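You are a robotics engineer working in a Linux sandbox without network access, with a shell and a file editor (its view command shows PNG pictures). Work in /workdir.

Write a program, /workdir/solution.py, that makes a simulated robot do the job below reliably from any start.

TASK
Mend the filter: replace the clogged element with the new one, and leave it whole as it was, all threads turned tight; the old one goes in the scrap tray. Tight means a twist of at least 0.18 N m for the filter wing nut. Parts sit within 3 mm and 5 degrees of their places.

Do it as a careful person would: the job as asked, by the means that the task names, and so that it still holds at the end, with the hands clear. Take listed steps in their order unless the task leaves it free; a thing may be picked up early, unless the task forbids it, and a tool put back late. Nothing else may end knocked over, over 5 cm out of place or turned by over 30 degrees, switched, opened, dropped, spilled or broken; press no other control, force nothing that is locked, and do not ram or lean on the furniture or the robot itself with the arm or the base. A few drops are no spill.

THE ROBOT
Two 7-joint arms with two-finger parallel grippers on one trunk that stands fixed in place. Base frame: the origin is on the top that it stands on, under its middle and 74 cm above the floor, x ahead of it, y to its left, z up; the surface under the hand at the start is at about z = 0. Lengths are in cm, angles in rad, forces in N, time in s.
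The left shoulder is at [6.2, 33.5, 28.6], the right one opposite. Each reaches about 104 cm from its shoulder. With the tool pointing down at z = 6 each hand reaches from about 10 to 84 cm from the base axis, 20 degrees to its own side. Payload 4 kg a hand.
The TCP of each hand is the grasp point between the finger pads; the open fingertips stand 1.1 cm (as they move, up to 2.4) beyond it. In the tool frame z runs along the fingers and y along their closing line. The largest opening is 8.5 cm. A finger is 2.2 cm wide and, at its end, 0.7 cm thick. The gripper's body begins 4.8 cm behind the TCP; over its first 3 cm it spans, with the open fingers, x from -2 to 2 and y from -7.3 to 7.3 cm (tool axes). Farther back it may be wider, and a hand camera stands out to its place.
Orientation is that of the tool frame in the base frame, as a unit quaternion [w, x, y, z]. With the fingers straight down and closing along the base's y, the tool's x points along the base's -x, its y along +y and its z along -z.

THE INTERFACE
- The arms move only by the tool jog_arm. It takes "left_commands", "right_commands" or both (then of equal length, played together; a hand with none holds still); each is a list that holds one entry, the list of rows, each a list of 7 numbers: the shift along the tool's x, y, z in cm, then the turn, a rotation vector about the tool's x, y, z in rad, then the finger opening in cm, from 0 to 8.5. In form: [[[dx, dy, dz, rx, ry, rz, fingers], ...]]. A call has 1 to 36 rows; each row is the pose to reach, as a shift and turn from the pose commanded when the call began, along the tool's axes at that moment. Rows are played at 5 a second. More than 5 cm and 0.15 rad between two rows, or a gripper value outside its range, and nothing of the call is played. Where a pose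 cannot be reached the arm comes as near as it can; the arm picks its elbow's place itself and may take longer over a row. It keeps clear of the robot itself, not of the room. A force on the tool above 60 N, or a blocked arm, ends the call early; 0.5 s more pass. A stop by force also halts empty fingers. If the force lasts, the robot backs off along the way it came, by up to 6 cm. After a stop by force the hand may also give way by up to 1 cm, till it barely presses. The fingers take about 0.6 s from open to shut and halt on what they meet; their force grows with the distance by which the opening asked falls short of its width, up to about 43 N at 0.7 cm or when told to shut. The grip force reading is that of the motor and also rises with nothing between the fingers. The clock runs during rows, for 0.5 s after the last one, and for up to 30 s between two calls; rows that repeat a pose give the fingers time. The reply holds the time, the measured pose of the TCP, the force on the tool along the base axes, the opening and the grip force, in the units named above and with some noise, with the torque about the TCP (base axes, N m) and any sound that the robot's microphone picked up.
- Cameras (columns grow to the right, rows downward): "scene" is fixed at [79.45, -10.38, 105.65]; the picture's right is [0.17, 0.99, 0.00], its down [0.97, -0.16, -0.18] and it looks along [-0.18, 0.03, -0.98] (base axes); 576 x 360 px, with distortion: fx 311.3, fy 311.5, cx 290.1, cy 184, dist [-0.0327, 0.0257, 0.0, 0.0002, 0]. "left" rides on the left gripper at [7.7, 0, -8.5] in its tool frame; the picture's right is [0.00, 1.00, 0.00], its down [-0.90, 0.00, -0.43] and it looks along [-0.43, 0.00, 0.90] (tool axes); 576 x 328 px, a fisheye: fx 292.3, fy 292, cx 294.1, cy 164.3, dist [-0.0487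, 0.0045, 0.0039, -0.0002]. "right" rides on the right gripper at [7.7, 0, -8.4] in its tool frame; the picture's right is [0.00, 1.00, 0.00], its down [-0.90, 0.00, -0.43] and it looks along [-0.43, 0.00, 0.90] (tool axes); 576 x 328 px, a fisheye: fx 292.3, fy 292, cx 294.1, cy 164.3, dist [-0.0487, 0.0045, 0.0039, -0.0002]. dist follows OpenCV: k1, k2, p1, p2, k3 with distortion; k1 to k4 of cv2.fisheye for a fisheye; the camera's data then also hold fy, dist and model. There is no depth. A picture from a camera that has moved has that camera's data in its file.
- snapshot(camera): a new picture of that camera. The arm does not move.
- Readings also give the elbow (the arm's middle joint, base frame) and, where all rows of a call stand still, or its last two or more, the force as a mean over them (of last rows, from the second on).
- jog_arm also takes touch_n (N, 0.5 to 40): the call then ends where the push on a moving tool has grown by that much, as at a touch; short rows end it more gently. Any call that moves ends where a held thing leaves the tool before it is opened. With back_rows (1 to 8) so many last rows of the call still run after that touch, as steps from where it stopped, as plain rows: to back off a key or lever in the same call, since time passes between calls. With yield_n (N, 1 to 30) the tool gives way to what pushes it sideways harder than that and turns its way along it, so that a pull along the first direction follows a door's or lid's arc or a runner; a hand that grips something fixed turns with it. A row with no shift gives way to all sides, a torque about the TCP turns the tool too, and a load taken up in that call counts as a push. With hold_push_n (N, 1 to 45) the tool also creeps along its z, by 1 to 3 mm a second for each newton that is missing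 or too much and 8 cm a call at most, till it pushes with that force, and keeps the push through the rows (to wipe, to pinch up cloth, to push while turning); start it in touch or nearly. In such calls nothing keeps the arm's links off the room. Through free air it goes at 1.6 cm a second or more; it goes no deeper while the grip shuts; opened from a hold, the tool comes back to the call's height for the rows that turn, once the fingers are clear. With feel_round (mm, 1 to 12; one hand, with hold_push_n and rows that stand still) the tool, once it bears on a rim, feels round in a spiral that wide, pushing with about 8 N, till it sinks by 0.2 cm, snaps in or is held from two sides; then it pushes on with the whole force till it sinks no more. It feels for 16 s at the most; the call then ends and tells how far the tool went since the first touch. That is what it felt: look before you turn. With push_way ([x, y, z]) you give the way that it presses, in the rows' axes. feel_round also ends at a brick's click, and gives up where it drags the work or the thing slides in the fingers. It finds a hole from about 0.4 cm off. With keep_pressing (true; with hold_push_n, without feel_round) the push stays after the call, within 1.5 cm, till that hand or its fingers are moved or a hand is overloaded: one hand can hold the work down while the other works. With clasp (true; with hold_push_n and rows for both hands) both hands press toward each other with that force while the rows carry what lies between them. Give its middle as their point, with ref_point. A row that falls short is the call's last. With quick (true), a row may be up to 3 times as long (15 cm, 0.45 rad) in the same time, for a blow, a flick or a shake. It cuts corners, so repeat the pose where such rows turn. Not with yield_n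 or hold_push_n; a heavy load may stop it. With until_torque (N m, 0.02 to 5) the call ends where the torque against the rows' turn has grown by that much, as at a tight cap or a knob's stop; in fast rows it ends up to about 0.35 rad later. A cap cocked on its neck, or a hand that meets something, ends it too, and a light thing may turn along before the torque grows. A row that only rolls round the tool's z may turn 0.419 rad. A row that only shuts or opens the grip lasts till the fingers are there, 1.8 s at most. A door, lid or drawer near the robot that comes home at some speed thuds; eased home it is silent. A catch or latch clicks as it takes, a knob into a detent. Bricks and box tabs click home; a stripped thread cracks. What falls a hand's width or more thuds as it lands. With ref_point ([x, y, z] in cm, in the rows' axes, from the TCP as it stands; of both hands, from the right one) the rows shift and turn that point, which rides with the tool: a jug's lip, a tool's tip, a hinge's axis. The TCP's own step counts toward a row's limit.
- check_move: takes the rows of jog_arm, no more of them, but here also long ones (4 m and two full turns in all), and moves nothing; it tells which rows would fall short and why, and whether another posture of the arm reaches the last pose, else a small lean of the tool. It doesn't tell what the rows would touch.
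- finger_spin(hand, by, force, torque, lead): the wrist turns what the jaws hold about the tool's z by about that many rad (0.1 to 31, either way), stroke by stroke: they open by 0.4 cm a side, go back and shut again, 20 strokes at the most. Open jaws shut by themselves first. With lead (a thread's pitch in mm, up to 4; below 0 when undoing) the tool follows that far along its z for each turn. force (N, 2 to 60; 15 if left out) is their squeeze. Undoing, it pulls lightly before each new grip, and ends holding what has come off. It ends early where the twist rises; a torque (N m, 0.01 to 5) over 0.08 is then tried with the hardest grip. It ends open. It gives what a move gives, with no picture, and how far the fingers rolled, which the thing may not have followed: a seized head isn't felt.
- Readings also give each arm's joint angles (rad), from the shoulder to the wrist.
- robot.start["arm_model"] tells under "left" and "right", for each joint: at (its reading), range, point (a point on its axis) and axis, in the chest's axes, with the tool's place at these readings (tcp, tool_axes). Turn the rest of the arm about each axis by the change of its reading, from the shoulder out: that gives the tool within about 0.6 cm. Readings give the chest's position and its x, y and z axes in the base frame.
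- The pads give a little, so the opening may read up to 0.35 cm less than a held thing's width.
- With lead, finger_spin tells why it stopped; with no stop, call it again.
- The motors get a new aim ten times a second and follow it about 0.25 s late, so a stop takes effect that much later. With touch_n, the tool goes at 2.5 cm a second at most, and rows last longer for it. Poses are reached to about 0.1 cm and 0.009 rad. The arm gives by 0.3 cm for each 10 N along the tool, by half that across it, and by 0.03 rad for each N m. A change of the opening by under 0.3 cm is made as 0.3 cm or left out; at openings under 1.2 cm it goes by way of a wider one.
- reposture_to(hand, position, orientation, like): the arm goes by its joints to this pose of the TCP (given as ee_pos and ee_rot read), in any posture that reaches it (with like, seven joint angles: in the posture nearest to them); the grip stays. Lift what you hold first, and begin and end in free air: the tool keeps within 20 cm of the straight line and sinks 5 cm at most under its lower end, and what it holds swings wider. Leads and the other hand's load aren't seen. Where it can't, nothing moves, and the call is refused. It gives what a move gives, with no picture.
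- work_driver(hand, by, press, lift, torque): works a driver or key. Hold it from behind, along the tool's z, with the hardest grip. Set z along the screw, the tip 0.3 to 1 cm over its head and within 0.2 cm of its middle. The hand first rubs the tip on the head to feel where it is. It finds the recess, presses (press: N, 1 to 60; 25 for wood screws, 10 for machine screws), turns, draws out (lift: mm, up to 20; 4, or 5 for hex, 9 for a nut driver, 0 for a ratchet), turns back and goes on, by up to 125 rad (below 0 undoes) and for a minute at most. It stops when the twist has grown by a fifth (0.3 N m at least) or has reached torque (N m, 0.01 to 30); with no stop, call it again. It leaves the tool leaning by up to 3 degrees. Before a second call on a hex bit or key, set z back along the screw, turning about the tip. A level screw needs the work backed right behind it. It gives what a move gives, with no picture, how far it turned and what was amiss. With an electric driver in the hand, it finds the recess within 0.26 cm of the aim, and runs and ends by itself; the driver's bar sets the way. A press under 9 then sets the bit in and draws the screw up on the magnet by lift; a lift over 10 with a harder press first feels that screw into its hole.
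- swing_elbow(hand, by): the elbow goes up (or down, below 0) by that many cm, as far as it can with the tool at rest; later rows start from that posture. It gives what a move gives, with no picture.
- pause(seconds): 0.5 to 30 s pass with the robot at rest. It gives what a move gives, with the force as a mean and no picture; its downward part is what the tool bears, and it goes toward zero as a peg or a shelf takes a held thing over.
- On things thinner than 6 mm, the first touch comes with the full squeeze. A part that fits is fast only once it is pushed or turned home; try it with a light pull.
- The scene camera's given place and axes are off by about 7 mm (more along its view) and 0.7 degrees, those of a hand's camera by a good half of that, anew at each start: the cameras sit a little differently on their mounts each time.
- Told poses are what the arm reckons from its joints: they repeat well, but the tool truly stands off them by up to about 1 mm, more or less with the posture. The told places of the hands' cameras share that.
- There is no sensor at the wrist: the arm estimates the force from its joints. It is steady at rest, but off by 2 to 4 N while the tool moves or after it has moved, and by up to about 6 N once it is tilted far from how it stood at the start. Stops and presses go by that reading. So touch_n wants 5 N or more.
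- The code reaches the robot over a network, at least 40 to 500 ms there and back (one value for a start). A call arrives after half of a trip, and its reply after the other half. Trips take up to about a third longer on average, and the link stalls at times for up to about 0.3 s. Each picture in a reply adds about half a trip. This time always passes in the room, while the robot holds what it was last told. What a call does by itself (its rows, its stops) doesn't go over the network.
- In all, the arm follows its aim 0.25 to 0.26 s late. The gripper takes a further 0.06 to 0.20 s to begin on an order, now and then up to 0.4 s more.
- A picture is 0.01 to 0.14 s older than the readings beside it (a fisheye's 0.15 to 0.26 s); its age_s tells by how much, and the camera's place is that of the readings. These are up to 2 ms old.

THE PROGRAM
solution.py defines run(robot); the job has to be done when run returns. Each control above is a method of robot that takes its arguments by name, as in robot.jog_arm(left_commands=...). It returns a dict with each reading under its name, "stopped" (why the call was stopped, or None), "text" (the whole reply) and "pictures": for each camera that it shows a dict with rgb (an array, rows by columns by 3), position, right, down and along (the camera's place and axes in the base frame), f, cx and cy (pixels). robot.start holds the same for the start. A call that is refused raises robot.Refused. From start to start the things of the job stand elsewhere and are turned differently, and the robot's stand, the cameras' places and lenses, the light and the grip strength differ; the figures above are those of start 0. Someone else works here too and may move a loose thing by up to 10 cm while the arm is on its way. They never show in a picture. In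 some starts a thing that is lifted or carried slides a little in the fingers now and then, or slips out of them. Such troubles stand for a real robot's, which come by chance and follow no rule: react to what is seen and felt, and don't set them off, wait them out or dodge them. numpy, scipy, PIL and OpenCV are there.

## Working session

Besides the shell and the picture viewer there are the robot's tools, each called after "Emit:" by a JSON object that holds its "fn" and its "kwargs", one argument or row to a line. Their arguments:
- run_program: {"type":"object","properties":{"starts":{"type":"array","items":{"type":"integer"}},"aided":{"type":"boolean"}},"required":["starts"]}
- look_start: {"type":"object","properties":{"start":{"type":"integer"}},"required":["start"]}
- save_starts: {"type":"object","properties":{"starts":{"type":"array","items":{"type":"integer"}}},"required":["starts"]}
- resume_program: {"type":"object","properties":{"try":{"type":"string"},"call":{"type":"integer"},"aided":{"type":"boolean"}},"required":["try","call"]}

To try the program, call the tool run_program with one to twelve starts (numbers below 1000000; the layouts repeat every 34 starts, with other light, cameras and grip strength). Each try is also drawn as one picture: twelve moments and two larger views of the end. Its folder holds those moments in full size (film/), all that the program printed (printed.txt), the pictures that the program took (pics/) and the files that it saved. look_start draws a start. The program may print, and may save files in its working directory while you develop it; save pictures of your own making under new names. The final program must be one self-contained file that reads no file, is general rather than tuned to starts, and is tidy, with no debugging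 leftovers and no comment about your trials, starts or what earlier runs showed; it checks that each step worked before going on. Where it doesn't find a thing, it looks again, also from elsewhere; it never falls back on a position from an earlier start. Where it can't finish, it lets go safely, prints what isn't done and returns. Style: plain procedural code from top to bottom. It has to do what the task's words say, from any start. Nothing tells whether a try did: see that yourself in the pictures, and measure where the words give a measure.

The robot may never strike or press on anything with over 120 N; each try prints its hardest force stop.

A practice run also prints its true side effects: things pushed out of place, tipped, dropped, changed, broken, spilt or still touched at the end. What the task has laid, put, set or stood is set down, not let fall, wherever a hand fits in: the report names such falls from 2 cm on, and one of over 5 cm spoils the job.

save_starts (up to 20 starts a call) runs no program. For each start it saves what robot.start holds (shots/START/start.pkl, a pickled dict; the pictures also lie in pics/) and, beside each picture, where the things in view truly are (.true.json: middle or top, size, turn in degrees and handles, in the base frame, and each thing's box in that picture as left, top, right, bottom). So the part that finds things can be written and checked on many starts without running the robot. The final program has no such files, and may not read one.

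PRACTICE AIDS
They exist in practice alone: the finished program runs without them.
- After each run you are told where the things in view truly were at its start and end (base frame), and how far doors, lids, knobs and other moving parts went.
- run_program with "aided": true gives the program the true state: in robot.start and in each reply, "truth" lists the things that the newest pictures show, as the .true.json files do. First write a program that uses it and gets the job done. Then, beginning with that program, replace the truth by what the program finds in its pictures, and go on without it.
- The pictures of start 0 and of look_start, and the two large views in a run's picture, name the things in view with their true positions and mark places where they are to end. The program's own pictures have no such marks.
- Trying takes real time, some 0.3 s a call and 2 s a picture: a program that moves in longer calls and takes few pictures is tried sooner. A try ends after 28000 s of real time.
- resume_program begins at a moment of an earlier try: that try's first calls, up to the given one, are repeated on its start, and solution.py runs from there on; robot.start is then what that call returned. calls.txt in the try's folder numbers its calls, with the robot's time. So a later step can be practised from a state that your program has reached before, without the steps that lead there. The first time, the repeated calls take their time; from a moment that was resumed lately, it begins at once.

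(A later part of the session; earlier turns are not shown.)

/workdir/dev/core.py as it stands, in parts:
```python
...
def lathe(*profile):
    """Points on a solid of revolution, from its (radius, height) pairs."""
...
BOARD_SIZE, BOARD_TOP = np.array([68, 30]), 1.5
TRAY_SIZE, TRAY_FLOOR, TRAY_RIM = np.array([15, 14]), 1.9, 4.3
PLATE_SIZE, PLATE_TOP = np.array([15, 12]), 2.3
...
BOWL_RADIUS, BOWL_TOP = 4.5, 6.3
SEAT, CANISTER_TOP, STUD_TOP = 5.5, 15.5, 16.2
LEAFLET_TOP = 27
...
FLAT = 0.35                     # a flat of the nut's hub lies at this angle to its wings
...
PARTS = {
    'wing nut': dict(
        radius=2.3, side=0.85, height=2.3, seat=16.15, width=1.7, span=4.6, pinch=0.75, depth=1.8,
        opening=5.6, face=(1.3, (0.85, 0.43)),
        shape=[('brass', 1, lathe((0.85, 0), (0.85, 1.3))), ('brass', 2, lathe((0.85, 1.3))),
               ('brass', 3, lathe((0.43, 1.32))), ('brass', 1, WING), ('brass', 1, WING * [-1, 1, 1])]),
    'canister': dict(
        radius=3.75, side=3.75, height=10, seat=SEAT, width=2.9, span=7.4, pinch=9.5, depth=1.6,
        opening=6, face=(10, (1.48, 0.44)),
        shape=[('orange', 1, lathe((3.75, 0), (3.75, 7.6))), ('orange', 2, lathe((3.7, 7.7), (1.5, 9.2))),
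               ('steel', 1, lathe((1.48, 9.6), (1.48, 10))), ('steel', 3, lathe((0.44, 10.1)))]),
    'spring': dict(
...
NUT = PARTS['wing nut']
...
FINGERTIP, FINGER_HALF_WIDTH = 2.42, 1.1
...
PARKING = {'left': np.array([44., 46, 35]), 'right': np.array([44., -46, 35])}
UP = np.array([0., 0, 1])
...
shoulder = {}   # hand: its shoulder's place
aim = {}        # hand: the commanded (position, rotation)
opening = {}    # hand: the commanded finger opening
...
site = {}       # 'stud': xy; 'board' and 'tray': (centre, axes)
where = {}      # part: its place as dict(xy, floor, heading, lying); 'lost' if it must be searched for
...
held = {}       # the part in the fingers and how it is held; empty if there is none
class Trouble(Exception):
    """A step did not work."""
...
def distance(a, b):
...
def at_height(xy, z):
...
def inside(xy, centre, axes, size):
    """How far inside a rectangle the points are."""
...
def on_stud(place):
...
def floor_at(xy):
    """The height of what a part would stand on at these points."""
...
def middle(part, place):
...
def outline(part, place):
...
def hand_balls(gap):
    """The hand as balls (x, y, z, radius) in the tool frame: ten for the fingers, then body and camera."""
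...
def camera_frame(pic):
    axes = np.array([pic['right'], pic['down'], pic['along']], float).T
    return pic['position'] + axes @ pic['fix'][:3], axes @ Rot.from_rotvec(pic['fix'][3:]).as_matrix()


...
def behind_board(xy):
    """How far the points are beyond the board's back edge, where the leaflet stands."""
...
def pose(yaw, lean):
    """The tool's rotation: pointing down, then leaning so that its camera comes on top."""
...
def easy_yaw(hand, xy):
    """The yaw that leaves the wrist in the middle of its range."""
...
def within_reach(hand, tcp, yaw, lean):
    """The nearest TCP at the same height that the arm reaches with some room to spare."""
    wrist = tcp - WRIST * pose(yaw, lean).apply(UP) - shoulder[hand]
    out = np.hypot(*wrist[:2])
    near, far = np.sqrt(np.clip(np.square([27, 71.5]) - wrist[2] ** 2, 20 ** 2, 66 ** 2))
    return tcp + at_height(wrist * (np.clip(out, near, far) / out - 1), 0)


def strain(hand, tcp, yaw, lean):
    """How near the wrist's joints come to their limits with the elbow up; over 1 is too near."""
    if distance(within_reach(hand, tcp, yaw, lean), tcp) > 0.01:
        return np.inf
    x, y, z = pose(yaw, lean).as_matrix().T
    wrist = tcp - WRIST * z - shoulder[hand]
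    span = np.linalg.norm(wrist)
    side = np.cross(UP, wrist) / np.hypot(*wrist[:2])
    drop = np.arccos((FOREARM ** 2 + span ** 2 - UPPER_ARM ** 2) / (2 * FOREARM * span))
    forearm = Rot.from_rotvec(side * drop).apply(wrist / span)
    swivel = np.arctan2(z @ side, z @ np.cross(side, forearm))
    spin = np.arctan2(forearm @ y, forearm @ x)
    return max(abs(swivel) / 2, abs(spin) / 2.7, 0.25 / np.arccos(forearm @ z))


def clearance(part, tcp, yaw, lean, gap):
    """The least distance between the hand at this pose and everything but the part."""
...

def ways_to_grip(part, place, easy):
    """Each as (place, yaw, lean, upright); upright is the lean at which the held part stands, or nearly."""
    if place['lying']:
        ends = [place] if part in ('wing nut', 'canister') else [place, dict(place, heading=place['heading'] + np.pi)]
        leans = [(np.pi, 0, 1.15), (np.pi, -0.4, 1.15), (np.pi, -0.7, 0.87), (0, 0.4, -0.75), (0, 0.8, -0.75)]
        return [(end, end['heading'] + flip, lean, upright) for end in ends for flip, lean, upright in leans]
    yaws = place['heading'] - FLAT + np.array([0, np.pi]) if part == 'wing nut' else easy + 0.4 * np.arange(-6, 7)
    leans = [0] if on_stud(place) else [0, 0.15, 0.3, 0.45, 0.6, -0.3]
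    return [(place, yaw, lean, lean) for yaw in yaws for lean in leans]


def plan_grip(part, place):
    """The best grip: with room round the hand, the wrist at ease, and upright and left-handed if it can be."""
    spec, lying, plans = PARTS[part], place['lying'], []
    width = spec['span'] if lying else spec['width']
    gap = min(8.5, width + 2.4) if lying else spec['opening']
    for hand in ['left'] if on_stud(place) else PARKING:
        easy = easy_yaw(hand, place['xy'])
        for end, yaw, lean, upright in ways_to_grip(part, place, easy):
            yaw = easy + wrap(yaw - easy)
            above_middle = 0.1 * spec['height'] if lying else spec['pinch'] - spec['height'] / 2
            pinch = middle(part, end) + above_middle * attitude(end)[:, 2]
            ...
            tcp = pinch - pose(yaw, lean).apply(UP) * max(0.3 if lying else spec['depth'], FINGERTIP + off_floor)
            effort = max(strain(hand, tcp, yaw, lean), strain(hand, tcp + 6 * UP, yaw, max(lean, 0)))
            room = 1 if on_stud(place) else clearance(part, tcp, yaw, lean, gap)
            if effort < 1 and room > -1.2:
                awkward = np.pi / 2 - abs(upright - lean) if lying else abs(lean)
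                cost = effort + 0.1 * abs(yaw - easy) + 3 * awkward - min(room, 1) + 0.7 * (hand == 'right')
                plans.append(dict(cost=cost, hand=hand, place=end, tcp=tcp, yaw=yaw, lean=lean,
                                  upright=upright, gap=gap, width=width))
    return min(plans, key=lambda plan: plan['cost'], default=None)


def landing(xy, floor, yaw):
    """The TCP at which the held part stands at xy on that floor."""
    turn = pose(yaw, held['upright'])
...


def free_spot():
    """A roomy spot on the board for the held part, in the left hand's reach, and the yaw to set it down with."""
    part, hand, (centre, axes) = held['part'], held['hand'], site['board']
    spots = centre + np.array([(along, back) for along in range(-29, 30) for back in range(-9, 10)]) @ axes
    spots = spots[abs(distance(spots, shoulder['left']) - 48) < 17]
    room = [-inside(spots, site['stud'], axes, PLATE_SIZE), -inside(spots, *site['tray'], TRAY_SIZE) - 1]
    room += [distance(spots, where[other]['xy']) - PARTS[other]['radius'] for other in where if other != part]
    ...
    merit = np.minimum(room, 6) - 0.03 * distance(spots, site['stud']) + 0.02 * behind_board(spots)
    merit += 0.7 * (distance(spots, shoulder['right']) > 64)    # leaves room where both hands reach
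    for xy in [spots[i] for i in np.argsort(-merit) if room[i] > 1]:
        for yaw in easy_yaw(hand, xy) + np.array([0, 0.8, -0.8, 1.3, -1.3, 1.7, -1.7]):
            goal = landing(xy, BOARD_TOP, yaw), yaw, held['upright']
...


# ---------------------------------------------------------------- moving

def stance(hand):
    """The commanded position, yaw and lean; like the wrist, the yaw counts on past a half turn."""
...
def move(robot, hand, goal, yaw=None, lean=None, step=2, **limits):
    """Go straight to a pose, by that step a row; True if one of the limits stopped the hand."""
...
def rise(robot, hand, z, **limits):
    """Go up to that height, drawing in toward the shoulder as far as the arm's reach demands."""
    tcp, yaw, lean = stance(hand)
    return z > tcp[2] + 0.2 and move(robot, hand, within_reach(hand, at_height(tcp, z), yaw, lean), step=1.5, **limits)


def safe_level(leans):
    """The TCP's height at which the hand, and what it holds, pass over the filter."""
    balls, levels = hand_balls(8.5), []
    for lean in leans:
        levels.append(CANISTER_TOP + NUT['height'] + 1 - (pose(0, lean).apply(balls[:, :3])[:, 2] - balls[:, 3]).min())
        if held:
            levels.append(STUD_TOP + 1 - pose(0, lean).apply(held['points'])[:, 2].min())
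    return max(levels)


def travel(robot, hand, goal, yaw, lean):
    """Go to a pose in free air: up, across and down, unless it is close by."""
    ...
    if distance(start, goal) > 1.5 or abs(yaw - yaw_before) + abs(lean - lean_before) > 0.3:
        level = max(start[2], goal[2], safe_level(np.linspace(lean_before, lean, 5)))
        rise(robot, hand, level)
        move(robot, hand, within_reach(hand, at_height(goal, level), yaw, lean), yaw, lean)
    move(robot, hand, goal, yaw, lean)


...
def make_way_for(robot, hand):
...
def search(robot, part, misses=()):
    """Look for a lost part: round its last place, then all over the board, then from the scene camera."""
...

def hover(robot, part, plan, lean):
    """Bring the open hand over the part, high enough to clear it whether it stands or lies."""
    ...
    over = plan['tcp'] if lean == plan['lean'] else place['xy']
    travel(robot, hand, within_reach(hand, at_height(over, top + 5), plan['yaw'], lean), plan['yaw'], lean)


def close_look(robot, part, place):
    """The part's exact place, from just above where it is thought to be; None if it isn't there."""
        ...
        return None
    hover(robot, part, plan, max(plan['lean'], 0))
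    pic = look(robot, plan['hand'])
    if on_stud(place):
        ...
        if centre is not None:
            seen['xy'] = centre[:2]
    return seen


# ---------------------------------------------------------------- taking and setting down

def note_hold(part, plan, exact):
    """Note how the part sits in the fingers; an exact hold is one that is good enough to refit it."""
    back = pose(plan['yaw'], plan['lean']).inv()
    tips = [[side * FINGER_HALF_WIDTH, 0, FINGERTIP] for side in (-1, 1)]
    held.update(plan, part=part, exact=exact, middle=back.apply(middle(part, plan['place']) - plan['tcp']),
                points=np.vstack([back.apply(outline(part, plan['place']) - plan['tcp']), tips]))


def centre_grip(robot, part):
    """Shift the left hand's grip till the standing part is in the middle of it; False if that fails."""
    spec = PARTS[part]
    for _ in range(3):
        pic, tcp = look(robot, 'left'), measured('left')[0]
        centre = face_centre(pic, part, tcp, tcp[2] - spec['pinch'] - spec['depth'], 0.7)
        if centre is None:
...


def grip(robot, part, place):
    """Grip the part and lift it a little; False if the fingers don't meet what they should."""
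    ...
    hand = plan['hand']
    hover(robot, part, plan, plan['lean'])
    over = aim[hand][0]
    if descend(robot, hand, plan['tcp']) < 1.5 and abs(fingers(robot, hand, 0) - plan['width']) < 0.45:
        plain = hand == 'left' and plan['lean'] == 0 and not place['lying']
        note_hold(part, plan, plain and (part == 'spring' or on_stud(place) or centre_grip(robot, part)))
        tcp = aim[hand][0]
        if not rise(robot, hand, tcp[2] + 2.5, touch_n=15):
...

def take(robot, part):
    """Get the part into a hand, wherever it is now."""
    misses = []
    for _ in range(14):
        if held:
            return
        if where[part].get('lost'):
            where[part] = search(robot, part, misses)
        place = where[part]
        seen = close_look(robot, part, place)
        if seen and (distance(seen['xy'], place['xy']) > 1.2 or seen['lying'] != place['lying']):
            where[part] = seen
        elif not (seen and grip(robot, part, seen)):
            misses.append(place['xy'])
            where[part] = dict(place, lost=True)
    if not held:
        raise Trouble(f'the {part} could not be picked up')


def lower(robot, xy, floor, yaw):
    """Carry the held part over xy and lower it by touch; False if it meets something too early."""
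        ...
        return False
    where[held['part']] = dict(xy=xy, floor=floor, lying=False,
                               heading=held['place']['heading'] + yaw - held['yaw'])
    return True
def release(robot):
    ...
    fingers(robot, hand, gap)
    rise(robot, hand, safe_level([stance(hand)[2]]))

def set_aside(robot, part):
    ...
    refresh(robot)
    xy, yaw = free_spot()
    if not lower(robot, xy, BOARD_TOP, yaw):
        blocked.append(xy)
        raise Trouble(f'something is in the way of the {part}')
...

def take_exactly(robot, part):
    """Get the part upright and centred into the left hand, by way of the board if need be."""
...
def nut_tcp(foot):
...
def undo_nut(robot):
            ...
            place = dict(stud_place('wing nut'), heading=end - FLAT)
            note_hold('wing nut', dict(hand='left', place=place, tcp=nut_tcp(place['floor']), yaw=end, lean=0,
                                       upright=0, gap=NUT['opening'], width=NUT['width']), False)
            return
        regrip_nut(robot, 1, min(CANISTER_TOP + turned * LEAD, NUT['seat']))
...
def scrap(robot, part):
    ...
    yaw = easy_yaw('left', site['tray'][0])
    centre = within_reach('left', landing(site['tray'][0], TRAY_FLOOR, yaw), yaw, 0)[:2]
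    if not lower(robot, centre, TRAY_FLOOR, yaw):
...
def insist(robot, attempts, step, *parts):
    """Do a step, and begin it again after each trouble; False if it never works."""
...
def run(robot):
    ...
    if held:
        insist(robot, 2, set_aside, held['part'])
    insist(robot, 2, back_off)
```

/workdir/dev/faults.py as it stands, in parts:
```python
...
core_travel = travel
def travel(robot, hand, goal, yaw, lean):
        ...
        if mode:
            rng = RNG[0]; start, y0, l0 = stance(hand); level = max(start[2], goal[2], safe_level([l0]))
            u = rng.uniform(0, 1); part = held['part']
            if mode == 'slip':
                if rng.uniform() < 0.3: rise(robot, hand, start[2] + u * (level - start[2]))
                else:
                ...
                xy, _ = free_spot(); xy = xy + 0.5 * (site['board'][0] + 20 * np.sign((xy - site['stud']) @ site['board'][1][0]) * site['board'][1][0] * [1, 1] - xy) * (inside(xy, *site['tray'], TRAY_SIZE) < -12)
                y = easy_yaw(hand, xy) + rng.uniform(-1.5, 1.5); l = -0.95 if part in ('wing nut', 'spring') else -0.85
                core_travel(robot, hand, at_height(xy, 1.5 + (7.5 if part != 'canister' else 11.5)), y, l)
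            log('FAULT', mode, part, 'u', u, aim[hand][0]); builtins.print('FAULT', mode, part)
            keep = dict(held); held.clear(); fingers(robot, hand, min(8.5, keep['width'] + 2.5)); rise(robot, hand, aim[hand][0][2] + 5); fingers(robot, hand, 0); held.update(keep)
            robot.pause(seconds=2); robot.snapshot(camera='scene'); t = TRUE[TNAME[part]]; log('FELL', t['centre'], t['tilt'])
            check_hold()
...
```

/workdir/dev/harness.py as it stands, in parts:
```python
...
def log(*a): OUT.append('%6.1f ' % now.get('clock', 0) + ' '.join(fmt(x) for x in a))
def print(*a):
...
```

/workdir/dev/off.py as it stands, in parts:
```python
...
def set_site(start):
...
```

```bash
cd /workdir; cp dev/core.py dev/core_v1.py; python3 - <<'E'
import re
s=open('dev/core.py').read()
def rep(a,b):
    global s
    assert s.count(a)==1,(s.count(a),a)
    s=s.replace(a,b)
rep("""SEAT, CANISTER_TOP, STUD_TOP = 5.5, 15.5, 16.2""","""SEAT, CANISTER_TOP, STUD_TOP, FILTER_TOP = 5.5, 15.5, 16.2, 17.8""")
rep("""        radius=3.75, side=3.75, height=10,""","""        radius=3.8, side=3.8, height=10,""")
rep("""        shape=[('orange', 1, lathe((3.75, 0), (3.75, 7.6))), ('orange', 2, lathe((3.7, 7.7), (1.5, 9.2))),
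               ('steel', 1, lathe((1.48, 9.6), (1.48, 10))), ('steel', 3, lathe((0.44, 10.1)))]),""",
"""        shape=[('dark', 2, lathe((3.5, 0))), ('orange', 1, lathe((3.8, 0), (3.8, 7.9), (3.4, 8.4))),
               ('steel', 2, lathe((1.48, 8.4), (1.48, 10))), ('steel', 3, lathe((0.44, 10.1)))]),""")
rep("""    return max(abs(swivel) / 2, abs(spin) / 2.7, 0.25 / np.arccos(forearm @ z))
""","""    bend = np.arccos(forearm @ z)
    return max(abs(swivel) / 2, abs(spin) / 2.7, bend / 1.9, 0.25 / bend)


def eased(hand, tcp, yaw, lean):
    \"\"\"A pose at the same height that the arm takes with ease: drawn in, and leaning less if need be.\"\"\"
    for share in np.linspace(1, 0, 6):
        goal = within_reach(hand, tcp, yaw, share * lean), yaw, share * lean
        if strain(hand, *goal) < 1:
            break
    return goal
""")
rep("""    \"\"\"A roomy spot on the board for the held part, in the left hand's reach, and the yaw to set it down with.\"\"\"""",
    """    \"\"\"A roomy spot on the board for the held part, best in the left hand's reach, and a yaw to set it down with.\"\"\"""")
rep("""    spots = spots[abs(distance(spots, shoulder['left']) - 48) < 17]
""","")
rep("""    merit += 0.7 * (distance(spots, shoulder['right']) > 64)    # leaves room where both hands reach
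""","""    merit += 0.7 * (distance(spots, shoulder['right']) > 64)    # leaves room where both hands reach
    merit += 10 * (abs(distance(spots, shoulder['left']) - 48) < 17)
""")
rep("""    \"\"\"Go up to that height, drawing in toward the shoulder as far as the arm's reach demands.\"\"\"
    tcp, yaw, lean = stance(hand)
    return z > tcp[2] + 0.2 and move(robot, hand, within_reach(hand, at_height(tcp, z), yaw, lean), step=1.5, **limits)


def safe_level(leans):
    \"\"\"The TCP's height at which the hand, and what it holds, pass over the filter.\"\"\"
    balls, levels = hand_balls(8.5), []
    for lean in leans:
        levels.append(CANISTER_TOP + NUT['height'] + 1 - (pose(0, lean).apply(balls[:, :3])[:, 2] - balls[:, 3]).min())
        if held:
            levels.append(STUD_TOP + 1 - pose(0, lean).apply(held['points'])[:, 2].min())
    return max(levels)
""","""    \"\"\"Go up to that height, as straight as the arm can; True if one of the limits stopped the hand.\"\"\"
    tcp, yaw, lean = stance(hand)
    return z > tcp[2] + 0.2 and move(robot, hand, *eased(hand, at_height(tcp, z), yaw, lean), step=1.5, **limits)


def safe_level(hand, new_lean=0):
    \"\"\"The TCP's height at which the hand, and what it holds, pass over the filter at any lean on the way.\"\"\"
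    balls, leans = hand_balls(8.5), (stance(hand)[2], 0, new_lean)
    if hand == held.get('hand'):
        balls = np.vstack([balls, np.c_[held['points'], np.full(len(held['points']), 0.3)]])
    return FILTER_TOP + 1 - min((pose(0, lean).apply(balls[:, :3])[:, 2] - balls[:, 3]).min()
                                for lean in np.linspace(min(leans), max(leans), 7))
""")
rep("""        level = max(start[2], goal[2], safe_level(np.linspace(lean_before, lean, 5)))
        rise(robot, hand, level)
        move(robot, hand, within_reach(hand, at_height(goal, level), yaw, lean), yaw, lean)
""","""        level = max(start[2], goal[2], safe_level(hand, lean))
        rise(robot, hand, level)
        move(robot, hand, *eased(hand, at_height(goal, level), yaw, lean))
""")
s=s.replace("safe_level([stance(hand)[2]])","safe_level(hand)")
rep("""    travel(robot, hand, within_reach(hand, at_height(over, top + 5), plan['yaw'], lean), plan['yaw'], lean)
""","""    travel(robot, hand, *eased(hand, at_height(over, top + 5), plan['yaw'], lean))
""")
rep("""            seen['xy'] = centre[:2]
    return seen
""","""            seen['xy'] = centre[:2]
    return seen


def alike(place, other):
    return distance(place['xy'], other['xy']) < 1.2 and place['lying'] == other['lying']


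def locate(robot, part):
    \"\"\"Look closely at the part; if it isn't as expected, look once more and go by the better view.\"\"\"
    seen = close_look(robot, part, where[part])
    if seen and not alike(seen, where[part]):
        where[part] = seen
        again = close_look(robot, part, seen)
        if not again or alike(again, seen) or again['score'] > seen['score']:
            return again
    return seen
""")
rep("""    misses = []
    for _ in range(14):
        if held:
            return
        if where[part].get('lost'):
            where[part] = search(robot, part, misses)
        place = where[part]
        seen = close_look(robot, part, place)
        if seen and (distance(seen['xy'], place['xy']) > 1.2 or seen['lying'] != place['lying']):
            where[part] = seen
        elif not (seen and grip(robot, part, seen)):
            misses.append(place['xy'])
            where[part] = dict(place, lost=True)
    if not held:
        raise Trouble(f'the {part} could not be picked up')
""","""    misses = []
    while not held:
        if len(misses) > 6:
            raise Trouble(f'the {part} could not be picked up')
        if where[part].get('lost'):
            where[part] = search(robot, part, misses)
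        seen = locate(robot, part)
        if not (seen and grip(robot, part, seen)):
            misses.append(where[part]['xy'])
            where[part] = dict(where[part], lost=True)
""")
rep("""def take_exactly(robot, part):""","""def put_back(robot):
    \"\"\"Set the held part down just where and how it was taken.\"\"\"
    held['upright'] = held['lean']
    lower(robot, held['place']['xy'], held['place']['floor'], held['yaw'])
    release(robot)


def take_exactly(robot, part):""")
rep("""    for _ in range(3):
        take(robot, part)
        if held['exact']:""","""    for _ in range(4):
        take(robot, part)
        if held['exact']:""")
rep("""        insist(robot, 2, set_aside, held['part'])
""","""        insist(robot, 1, set_aside, held['part'])
    if held:
        insist(robot, 1, put_back)
""")
open('dev/core.py','w').write(s)
E
cat > /tmp/a.py <<'E'
import sys; sys.path.insert(0,'dev')
from core import *
shoulder.update(left=np.array([6.2,33.5,28.6]),right=np.array([6.2,-33.5,28.6]))
for h,p,q7 in (('right',(44.2,-20.45,25.7),-0.52),('left',(34.79,1.32,27.02),-0.74),('left',(57.47,29.71,24.06),0)):
    p=np.array(p); y=easy_yaw(h,p)
    print([round(strain(h,p,y+d,-0.85),2) for d in (0,0.5,-0.5)], eased(h,p,y,-0.85))
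for d in (30,40,50,60,66):
  print(d,[round(strain('left',np.array([6.2+d,33.5,z]),np.pi,0),2) for z in (4,12,20,30,35)])
E
python3 /tmp/a.py
```

```text
[np.float64(1.13), np.float64(1.08), np.float64(1.08)] (array([ 44.2 , -20.45,  25.7 ]), np.float64(3.472394515304805), np.float64(-0.51))
[inf, np.float64(1.14), np.float64(1.14)] (array([34.79,  1.32, 27.02]), np.float64(2.2971878668490913), np.float64(-0.51))
[inf, inf, inf] (array([57.47, 29.71, 24.06]), np.float64(3.0678044920901195), np.float64(-0.3399999999999999))
30 [np.float64(0.86), np.float64(0.42), np.float64(0.48), np.float64(0.66), np.float64(0.75)]
40 [np.float64(0.5), np.float64(0.39), np.float64(0.52), np.float64(0.68), np.float64(0.76)]
50 [np.float64(0.38), np.float64(0.48), np.float64(0.59), np.float64(0.74), np.float64(0.82)]
60 [np.float64(0.5), np.float64(0.59), np.float64(0.7), np.float64(0.85), np.float64(0.95)]
66 [np.float64(0.6), np.float64(0.69), np.float64(0.8), inf, inf]
```

```bash
cd /workdir; python3 - <<'E'
s=open('dev/core.py').read()
def rep(a,b):
    global s
    assert s.count(a)==1,(s.count(a),a)
    s=s.replace(a,b)
rep("""    for hand in ['left'] if on_stud(place) else PARKING:
""","""    level = 5 + (STUD_TOP if on_stud(place) else outline(part, place)[:, 2].max())
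    for hand in ['left'] if on_stud(place) else PARKING:
""")
rep("""strain(hand, tcp + 6 * UP, yaw, max(lean, 0)))""","""strain(hand, at_height(tcp, level), yaw, lean))""")
rep("""                plans.append(dict(cost=cost, hand=hand, place=end, tcp=tcp, yaw=yaw, lean=lean,
""","""                plans.append(dict(cost=cost, hand=hand, place=end, tcp=tcp, level=level, yaw=yaw, lean=lean,
""")
a=s.index("def hover("); b=s.index("def close_look(")
s=s[:a]+'''def hover(robot, plan, level, lean):
    """Bring the open hand over the part that it is to grip."""
    hand = plan['hand']
    make_way_for(robot, hand)
    opening[hand] = plan['gap']
    travel(robot, hand, *eased(hand, at_height(plan['tcp'], level), plan['yaw'], lean))


'''+s[b:]
rep("""    hover(robot, part, plan, max(plan['lean'], 0))
""","""    hover(robot, plan, max(plan['level'], place['floor'] + PARTS[part]['height'] + 5), max(plan['lean'], 0))
""")
rep("""    hover(robot, part, plan, plan['lean'])
""","""    hover(robot, plan, plan['level'], plan['lean'])
""")
open('dev/core.py','w').write(s)
f=open('dev/faults.py').read()
f=f.replace("safe_level([l0])","safe_level(hand)")
f=f.replace("""y = easy_yaw(hand, xy) + rng.uniform(-1.5, 1.5); l = -0.95 if part in ('wing nut', 'spring') else -0.85
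                core_travel(robot, hand, at_height(xy, 1.5 + (7.5 if part != 'canister' else 11.5)), y, l)""",
"""g = at_height(xy, 1.5 + (7.5 if part != 'canister' else 11.5)); l = -0.95 if part in ('wing nut', 'spring') else -0.85
                for _ in range(60):
                    y = easy_yaw(hand, xy) + rng.uniform(-2.4, 2.4)
                    if strain(hand, g, y, l) < 1 and clearance(part, g, y, l, 8.5) > 0.5: break
                core_travel(robot, hand, *eased(hand, g, y, l))""")
open('dev/faults.py','w').write(f)
E
cat > dev/t_plan.py <<'E'
import sys; sys.path.insert(0,'dev')
from off import *
import collections
shoulder.update(left=np.array([6.2,33.5,28.6]),right=np.array([6.2,-33.5,28.6]))
rng=np.random.default_rng(0); out=collections.Counter(); t0=time.time(); worst=0
for k in range(int(sys.argv[1])):
    st=k%34; set_site(st); where.clear(); held.clear()
    c,ax=site['board']
    part=list(PARTS)[rng.integers(5)]; lying=bool(rng.integers(2))
    # others
    for o in PARTS:
        if o!=part and o!='old element':
            pl=dict(xy=site['stud'],floor=1.5,heading=0,lying=False); p=dict(hand='left',place=pl,tcp=at_height(pl['xy'],1.5+PARTS[o]['pinch']+PARTS[o]['depth']),yaw=0,lean=0,upright=0,gap=PARTS[o]['opening'],width=1)
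            note_hold(o,p,False); xy,_=free_spot(); where[o]=dict(pl,xy=xy); held.clear()
    while True:
        xy=c+rng.uniform(-1,1,2)*[33,14]@ax
        if inside(xy,site['stud'],ax,PLATE_SIZE)<-PARTS[part]['radius'] and abs(inside(xy,*site['tray'],TRAY_SIZE))>PARTS[part]['radius'] and all(distance(xy,w['xy'])>PARTS[part]['radius']+PARTS[o]['radius'] for o,w in where.items()) and distance(xy,site['stud'])<25: break
    place=dict(xy=xy,floor=float(floor_at(xy)),lying=lying,heading=rng.uniform(0,6.28)); where[part]=place
    t=time.time(); plan=plan_grip(part,place)
    if plan is None: r='noplan'
    else:
        note_hold(part,plan,False)
        try: xy2,_=free_spot(); r='ok' if abs(distance(xy2,shoulder['left'])-48)<17 else 'far'
        except Trouble: r='noroom'
    worst=max(worst,time.time()-t)
    out[part,lying,r]+=1
for k in sorted(out): print(k,out[k])
print(time.time()-t0,worst)
E
python3 dev/t_plan.py 400
```

```text
('canister', False, 'ok') 29
('canister', True, 'far') 23
('canister', True, 'noplan') 4
('canister', True, 'ok') 19
('new element', False, 'ok') 43
('new element', True, 'far') 14
('new element', True, 'noplan') 2
('new element', True, 'ok') 19
('old element', False, 'ok') 42
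('old element', True, 'far') 18
('old element', True, 'noplan') 3
('old element', True, 'noroom') 1
('old element', True, 'ok') 21
('spring', False, 'ok') 40
('spring', True, 'far') 23
('spring', True, 'noplan') 3
('spring', True, 'noroom') 6
('spring', True, 'ok') 13
('wing nut', False, 'noplan') 1
('wing nut', False, 'ok') 32
('wing nut', True, 'far') 13
('wing nut', True, 'noplan') 6
('wing nut', True, 'noroom') 12
('wing nut', True, 'ok') 13
24.018192052841187 0.3182985782623291
```

```bash
cd /workdir; grep -h -B4 "FELL" runs/019*/out.txt | grep -E "FAULT|FELL" | cut -c1-90 | paste - - | awk '{$1="";print}' | sort | cut -c1-140; python3 - <<'E'
s=open('dev/core.py').read()
def rep(a,b):
    global s
    assert s.count(a)==1,(s.count(a),a)
    s=s.replace(a,b)
a=s.index("def plan_grip("); b=s.index("# ---------------------------------------------------------------- moving")
s=s[:a]+'''def hold_from(part, plan):
    """The plan, and with it where the part's middle and its and the fingers' outer points will be in the tool frame."""
    back = pose(plan['yaw'], plan['lean']).inv()
    tips = [[side * FINGER_HALF_WIDTH, 0, FINGERTIP] for side in (-1, 1)]
    return dict(plan, part=part, exact=False, middle=back.apply(middle(part, plan['place']) - plan['tcp']),
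                points=np.vstack([back.apply(outline(part, plan['place']) - plan['tcp']), tips]))


def landing(hold, xy, floor, yaw):
    """The TCP at which a held part stands at xy on that floor."""
    turn = pose(yaw, hold['upright'])
    return at_height(xy - turn.apply(hold['middle'])[:2], floor - turn.apply(hold['points'])[:, 2].min())


def free_spot(hold):
    """A roomy spot on the board for a held part, best in the left hand's reach, and a yaw to set it down with."""
    part, hand, (centre, axes) = hold['part'], hold['hand'], site['board']
    spots = centre + np.array([(along, back) for along in range(-29, 30) for back in range(-9, 10)]) @ axes
    room = [-inside(spots, site['stud'], axes, PLATE_SIZE), -inside(spots, *site['tray'], TRAY_SIZE) - 1]
    room += [distance(spots, where[other]['xy']) - PARTS[other]['radius'] for other in where if other != part]
    room = np.min(room + [distance(spots, xy) - 3 for xy in blocked], 0) - PARTS[part]['radius']
    merit = np.minimum(room, 6) - 0.03 * distance(spots, site['stud']) + 0.02 * behind_board(spots)
    merit += 0.7 * (distance(spots, shoulder['right']) > 64)    # leaves room where both hands reach
    merit += 10 * (abs(distance(spots, shoulder['left']) - 48) < 17)
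    for xy in [spots[i] for i in np.argsort(-merit) if room[i] > 1]:
        for yaw in easy_yaw(hand, xy) + np.array([0, 0.8, -0.8, 1.3, -1.3, 1.7, -1.7]):
            goal = landing(hold, xy, BOARD_TOP, yaw), yaw, hold['upright']
            if strain(hand, *goal) < 0.9 and clearance(part, *goal, hold['gap']) > 0.5:
                return xy, yaw
    return None


'''+s[a:s.index("def landing(")]+s[b:]
rep("""    return min(plans, key=lambda plan: plan['cost'], default=None)
""","""    holds = (hold_from(part, plan) for plan in sorted(plans, key=lambda plan: plan['cost']))
    return next((hold for hold in holds if not lying or free_spot(hold)), None)
""")
a=s.index("def note_hold("); b=s.index("def centre_grip(")
s=s[:a]+s[b:]
rep("""        plain = hand == 'left' and plan['lean'] == 0 and not place['lying']
        note_hold(part, plan, plain and (part == 'spring' or on_stud(place) or centre_grip(robot, part)))
""","""        plain = hand == 'left' and plan['lean'] == 0 and not place['lying']
        held.update(plan, exact=plain and (part == 'spring' or on_stud(place) or centre_grip(robot, part)))
""")
rep("landing(xy, floor, yaw)\n    free","landing(held, xy, floor, yaw)\n    free")
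rep("landing(site['tray'][0], TRAY_FLOOR, yaw)","landing(held, site['tray'][0], TRAY_FLOOR, yaw)")
rep("""    xy, yaw = free_spot()
    if not lower(robot, xy, BOARD_TOP, yaw):
""","""    xy, yaw = free_spot(held) or (None, None)
    if xy is None:
        raise Trouble(f'there is no room for the {part}')
    if not lower(robot, xy, BOARD_TOP, yaw):
""")
rep("""            note_hold('wing nut', dict(hand='left', place=place, tcp=nut_tcp(place['floor']), yaw=end, lean=0,
                                       upright=0, gap=NUT['opening'], width=NUT['width']), False)
""","""            held.update(hold_from('wing nut', dict(hand='left', place=place, tcp=nut_tcp(place['floor']), yaw=end,
                                                   lean=0, upright=0, gap=NUT['opening'], width=NUT['width'])))
""")
open('dev/core.py','w').write(s)
f=open('dev/faults.py').read(); f=f.replace("free_spot()","free_spot(held)"); open('dev/faults.py','w').write(f)
f=open('dev/t_plan.py').read()
f=f.replace("note_hold(o,p,False); xy,_=free_spot()","xy,_=free_spot(hold_from(o,p))").replace("""        note_hold(part,plan,False)
        try: xy2,_=free_spot(); r='ok' if abs(distance(xy2,shoulder['left'])-48)<17 else 'far'
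        except Trouble: r='noroom'""","""        xy2,_=free_spot(plan); r='ok' if abs(distance(xy2,shoulder['left'])-48)<17 else 'far'""").replace("r='noplan'","r='noplan'; print(st,part,lying,xy,round(distance(xy,shoulder['left'])),round(distance(xy,shoulder['right'])),(xy-site['stud'])@ax.T,round(place['heading']-np.arctan2(ax[0,1],ax[0,0]),1),place['floor'])")
open('dev/t_plan.py','w').write(f)
E
python3 dev/t_plan.py 400
```

```text
 FAULT slip wing nut u 0.02 (68.16 14.58 6.84) 583.5 FELL (68.10 14.60 2.70) 0
 FELL (32.70 -7.10 4.10) 90 341.0 FELL (60.70 6.50 4.10) 90
 FELL (37.80 21.70 5.30) 90 128.1 FAULT slip new element u 0.31 (62.22 -19.46 14.42)
 FELL (42.20 -8.30 2.40) 180 453.8 FAULT slip new element u 0.88 (58.72 26.90 23.50)
 FELL (44.40 13.00 2.70) 0 576.8 FAULT topple canister u 0.81 (38.83 21.80 12.98)
 FELL (44.70 -22.20 4.10) 90 265.5 FAULT slip canister u 0.76 (56.56 12.99 26.09)
 FELL (45.20 -1.00 4.10) 90 365.2 FAULT slip old element u 0.07 (46.92 -3.13 23.50)
 FELL (47.30 17.90 4.10) 90 222.6 FELL (47.40 -10.90 2.70) 0
 FELL (56.50 13.00 10.50) 0 466.9 FAULT slip new element u 0.91 (55.46 11.40 23.50)
 FELL (62.20 -19.50 4.60) 0 185.5 FAULT topple new element u 0.86 (44.12 -20.47 9.01)
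 FELL (65.10 25.90 6.50) 0 304.7 FAULT topple wing nut u 0.98 (46.53 13.95 8.99)
 FELL (73.10 34.50 4.10) 90 420.9 FELL (47.90 -10.40 4.60) 0
12 new element True [ 47.65 -12.88] 62 46 [-5.75 11.91] 1.6 1.5
16 old element True [59.94 -9.62] 69 59 [-12.62  -3.44] 3.8 1.5
22 old element True [40.55 -0.25] 48 48 [ 6.75 15.95] -1.1 1.5
31 spring True [44.51  6.45] 47 55 [13.45 11.99] 4.6 1.5
17 wing nut True [40.71 -1.03] 49 47 [7.54 8.43] 1.3 1.5
21 wing nut True [37.8  -1.88] 47 45 [ 8.99 11.09] 1.5 1.5
29 canister True [67.98 -6.86] 74 67 [-15.87  -6.74] -1.1 1.5
32 old element True [67.53  8.36] 66 74 [-15.53  13.14] -1.4 1.5
8 wing nut True [ 41.3  -10.38] 56 42 [-9.53 14.62] 2.4 1.5
26 canister True [ 54.22 -22.01] 73 49 [-20.01  -2.72] 2.2 1.5
27 wing nut False [71.34 15.42] 68 81 [-19.34   6.08] -3.1 1.5
22 wing nut True [ 67.14 -14.92] 78 64 [ -7.92 -10.64] 3.6 1.5
25 wing nut True [ 65.42 -17.87] 78 61 [-20.87  -8.92] 4.2 1.5
32 spring True [71.95 15.74] 68 82 [-19.95   5.76] 2.5 1.5
7 wing nut True [ 52.24 -14.  ] 66 50 [-14.87   9.44] 1.2 1.5
26 wing nut True [ 57.61 -19.95] 74 53 [-17.95  -6.11] 2.0 1.5
18 canister True [ 54.44 -18.89] 71 50 [-11.89   2.06] 2.0 1.5
27 wing nut True [40.41 31.98] 34 74 [ 11.59 -10.48] -0.4 1.5
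31 canister True [ 50.47 -30.52] 78 44 [-23.52   6.03] 1.7 1.5
14 new element True [65.62 -4.64] 71 66 [ 2.36 -9.12] -1.3 1.5
27 wing nut True [73.15 14.22] 70 82 [-21.15   7.28] -2.3 1.5
9 wing nut True [ 58.19 -26.68] 80 52 [-19.68  -1.69] -1.5 1.5
22 wing nut True [52.43  6.12] 54 61 [13.12  4.07] 3.6 1.5
19 spring True [60.7  -8.03] 69 60 [-21.03  -4.2 ] -0.3 1.5
('canister', False, 'ok') 29
('canister', True, 'far') 23
('canister', True, 'noplan') 4
('canister', True, 'ok') 19
('new element', False, 'ok') 43
('new element', True, 'far') 14
('new element', True, 'noplan') 2
('new element', True, 'ok') 19
('old element', False, 'ok') 42
('old element', True, 'far') 18
('old element', True, 'noplan') 3
('old element', True, 'ok') 22
('spring', False, 'ok') 40
('spring', True, 'far') 24
('spring', True, 'noplan') 3
('spring', True, 'ok') 18
('wing nut', False, 'noplan') 1
('wing nut', False, 'ok') 32
('wing nut', True, 'far') 18
('wing nut', True, 'noplan') 11
('wing nut', True, 'ok') 15
32.757739305496216 0.9217133522033691
```

```bash
cd /workdir; python3 - <<'E'
s=open('dev/core.py').read()
def rep(a,b):
    global s
    assert s.count(a)==1,(s.count(a),a)
    s=s.replace(a,b)
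rep("20 ** 2, 66 ** 2))","20 ** 2, 69.5 ** 2))")
a=s.index("def ways_to_grip("); b=s.index("def hold_from(")
s=s[:a]+'''def ways_to_grip(part, place, easy):
    """Each as (place, yaw, lean, the lean to set it down with, how awkward it is).

    A lying part is stood up by changing the lean; where there is no room for that, it is only laid elsewhere.
    """
    if place['lying']:
        ends = [place] if part in ('wing nut', 'canister') else [place, dict(place, heading=place['heading'] + np.pi)]
        leans = [(np.pi, 0, 1.15), (np.pi, -0.4, 1.15), (np.pi, -0.7, 0.87), (0, 0.4, -0.75), (0, 0.8, -0.75)]
        leans += [(flip, lean, lean) for flip in (0, np.pi) for lean in (0, 0.4)]
        return [(end, end['heading'] + flip, lean, down, np.pi / 2 - abs(down - lean))
                for end in ends for flip, lean, down in leans]
    yaws = [(easy + 0.4 * i, 0) for i in range(-6, 7)]
    if part == 'wing nut':
        yaws = [(place['heading'] - FLAT + flip + off, abs(off)) for flip in (0, np.pi) for off in (0, -0.5, 1.2)]
    leans = [0] if on_stud(place) else [0, 0.15, 0.3, 0.45, 0.6, -0.3]
    return [(place, yaw, lean, lean, abs(lean) + off) for yaw, off in yaws for lean in leans]


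'''+s[b:]
rep("""        for end, yaw, lean, upright in ways_to_grip(part, place, easy):""","""        for end, yaw, lean, down, awkward in ways_to_grip(part, place, easy):""")
rep("""                awkward = np.pi / 2 - abs(upright - lean) if lying else abs(lean)
""","")
rep("upright=upright, gap","down=down, gap")
s=s.replace("['upright']","['down']").replace("upright=0, gap","down=0, gap")
rep("""    where[held['part']] = dict(xy=xy, floor=floor, lying=False,
""","""    where[held['part']] = dict(xy=xy, floor=floor, lying=held['place']['lying'] and held['down'] == held['lean'],
""")
open('dev/core.py','w').write(s)
f=open('dev/faults.py').read(); f=f.replace("['upright']","['down']"); open('dev/faults.py','w').write(f)
f=open('dev/t_plan.py').read()
f=f.replace("upright=0","down=0").replace("r='ok' if","r='relay' if lying and plan['down']==plan['lean'] else 'ok' if")
open('dev/t_plan.py','w').write(f)
E
python3 dev/t_plan.py 600
```

```text
12 new element True [ 47.65 -12.88] 62 46 [-5.75 11.91] 1.6 1.5
16 old element True [59.94 -9.62] 69 59 [-12.62  -3.44] 3.8 1.5
22 old element True [40.55 -0.25] 48 48 [ 6.75 15.95] -1.1 1.5
31 spring True [44.51  6.45] 47 55 [13.45 11.99] 4.6 1.5
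32 spring True [71.95 15.74] 68 82 [-19.95   5.76] 2.5 1.5
19 spring True [60.7  -8.03] 69 60 [-21.03  -4.2 ] -0.3 1.5
('canister', False, 'ok') 52
('canister', True, 'far') 31
('canister', True, 'ok') 30
('canister', True, 'relay') 4
('new element', False, 'ok') 65
('new element', True, 'far') 22
('new element', True, 'noplan') 1
('new element', True, 'ok') 31
('old element', False, 'ok') 62
('old element', True, 'far') 24
('old element', True, 'noplan') 2
('old element', True, 'ok') 33
('spring', False, 'ok') 57
('spring', True, 'far') 34
('spring', True, 'noplan') 3
('spring', True, 'ok') 26
('wing nut', False, 'ok') 50
('wing nut', True, 'far') 42
('wing nut', True, 'ok') 21
('wing nut', True, 'relay') 10
57.45743417739868 0.6725361347198486
```

```bash
cd /workdir; python3 - <<'E'
s=open('dev/core.py').read()
def rep(a,b):
    global s
    assert s.count(a)==1,(s.count(a),a)
    s=s.replace(a,b)
rep("""        yaws = [(place['heading'] - FLAT + flip + off, abs(off)) for flip in (0, np.pi) for off in (0, -0.5, 1.2)]""",
"""        yaws = [(place['heading'] + flip + off, abs(off) - FLAT) for flip in (0, np.pi) for off in (-FLAT, -0.8, 0.8)]""")
open('dev/core.py','w').write(s)
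f=open('dev/faults.py').read()
f=f.replace("""            if mode == 'slip':
""","""            if mode == 'near':
                d = rng.uniform(0.5, 8.5); D = max(distance(start, goal), 1)
                u = min(d / D, 1) if distance(start, site['stud']) < 1 else max(1 - d / D, 0) if distance(goal, site['stud']) < 1 else u
                rise(robot, hand, level); move(robot, hand, within_reach(hand, at_height(start + u * (goal - start), level), y0, l0), y0 + u * (yaw - y0), l0)
                u = distance(aim[hand][0], site['stud'])
            elif mode == 'slip':
""")
f=f.replace("log('FELL', t['centre'], t['tilt'])","log('FELL', part, t['centre'], t['tilt'], 'rel', (t['centre'][:2] - site['stud']) @ site['board'][1].T)")
open('dev/faults.py','w').write(f)
E
(cat dev/core.py dev/harness.py; echo "NFAULT, MODES = 4, ['near']"; cat dev/faults.py) > solution.py; python3 -c "import ast;ast.parse(open('solution.py').read())"; python3 -m pyflakes dev/core.py 2>/dev/null; grep -n "upright" dev/core.py
```

```text
485:    """The best grip: with room round the hand, the wrist at ease, and upright and left-handed if it can be."""
853:    """Get the part upright and centred into the left hand, by way of the board if need be."""
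941:    """Move the part into the left hand's upright reach, if it is beyond that."""
```

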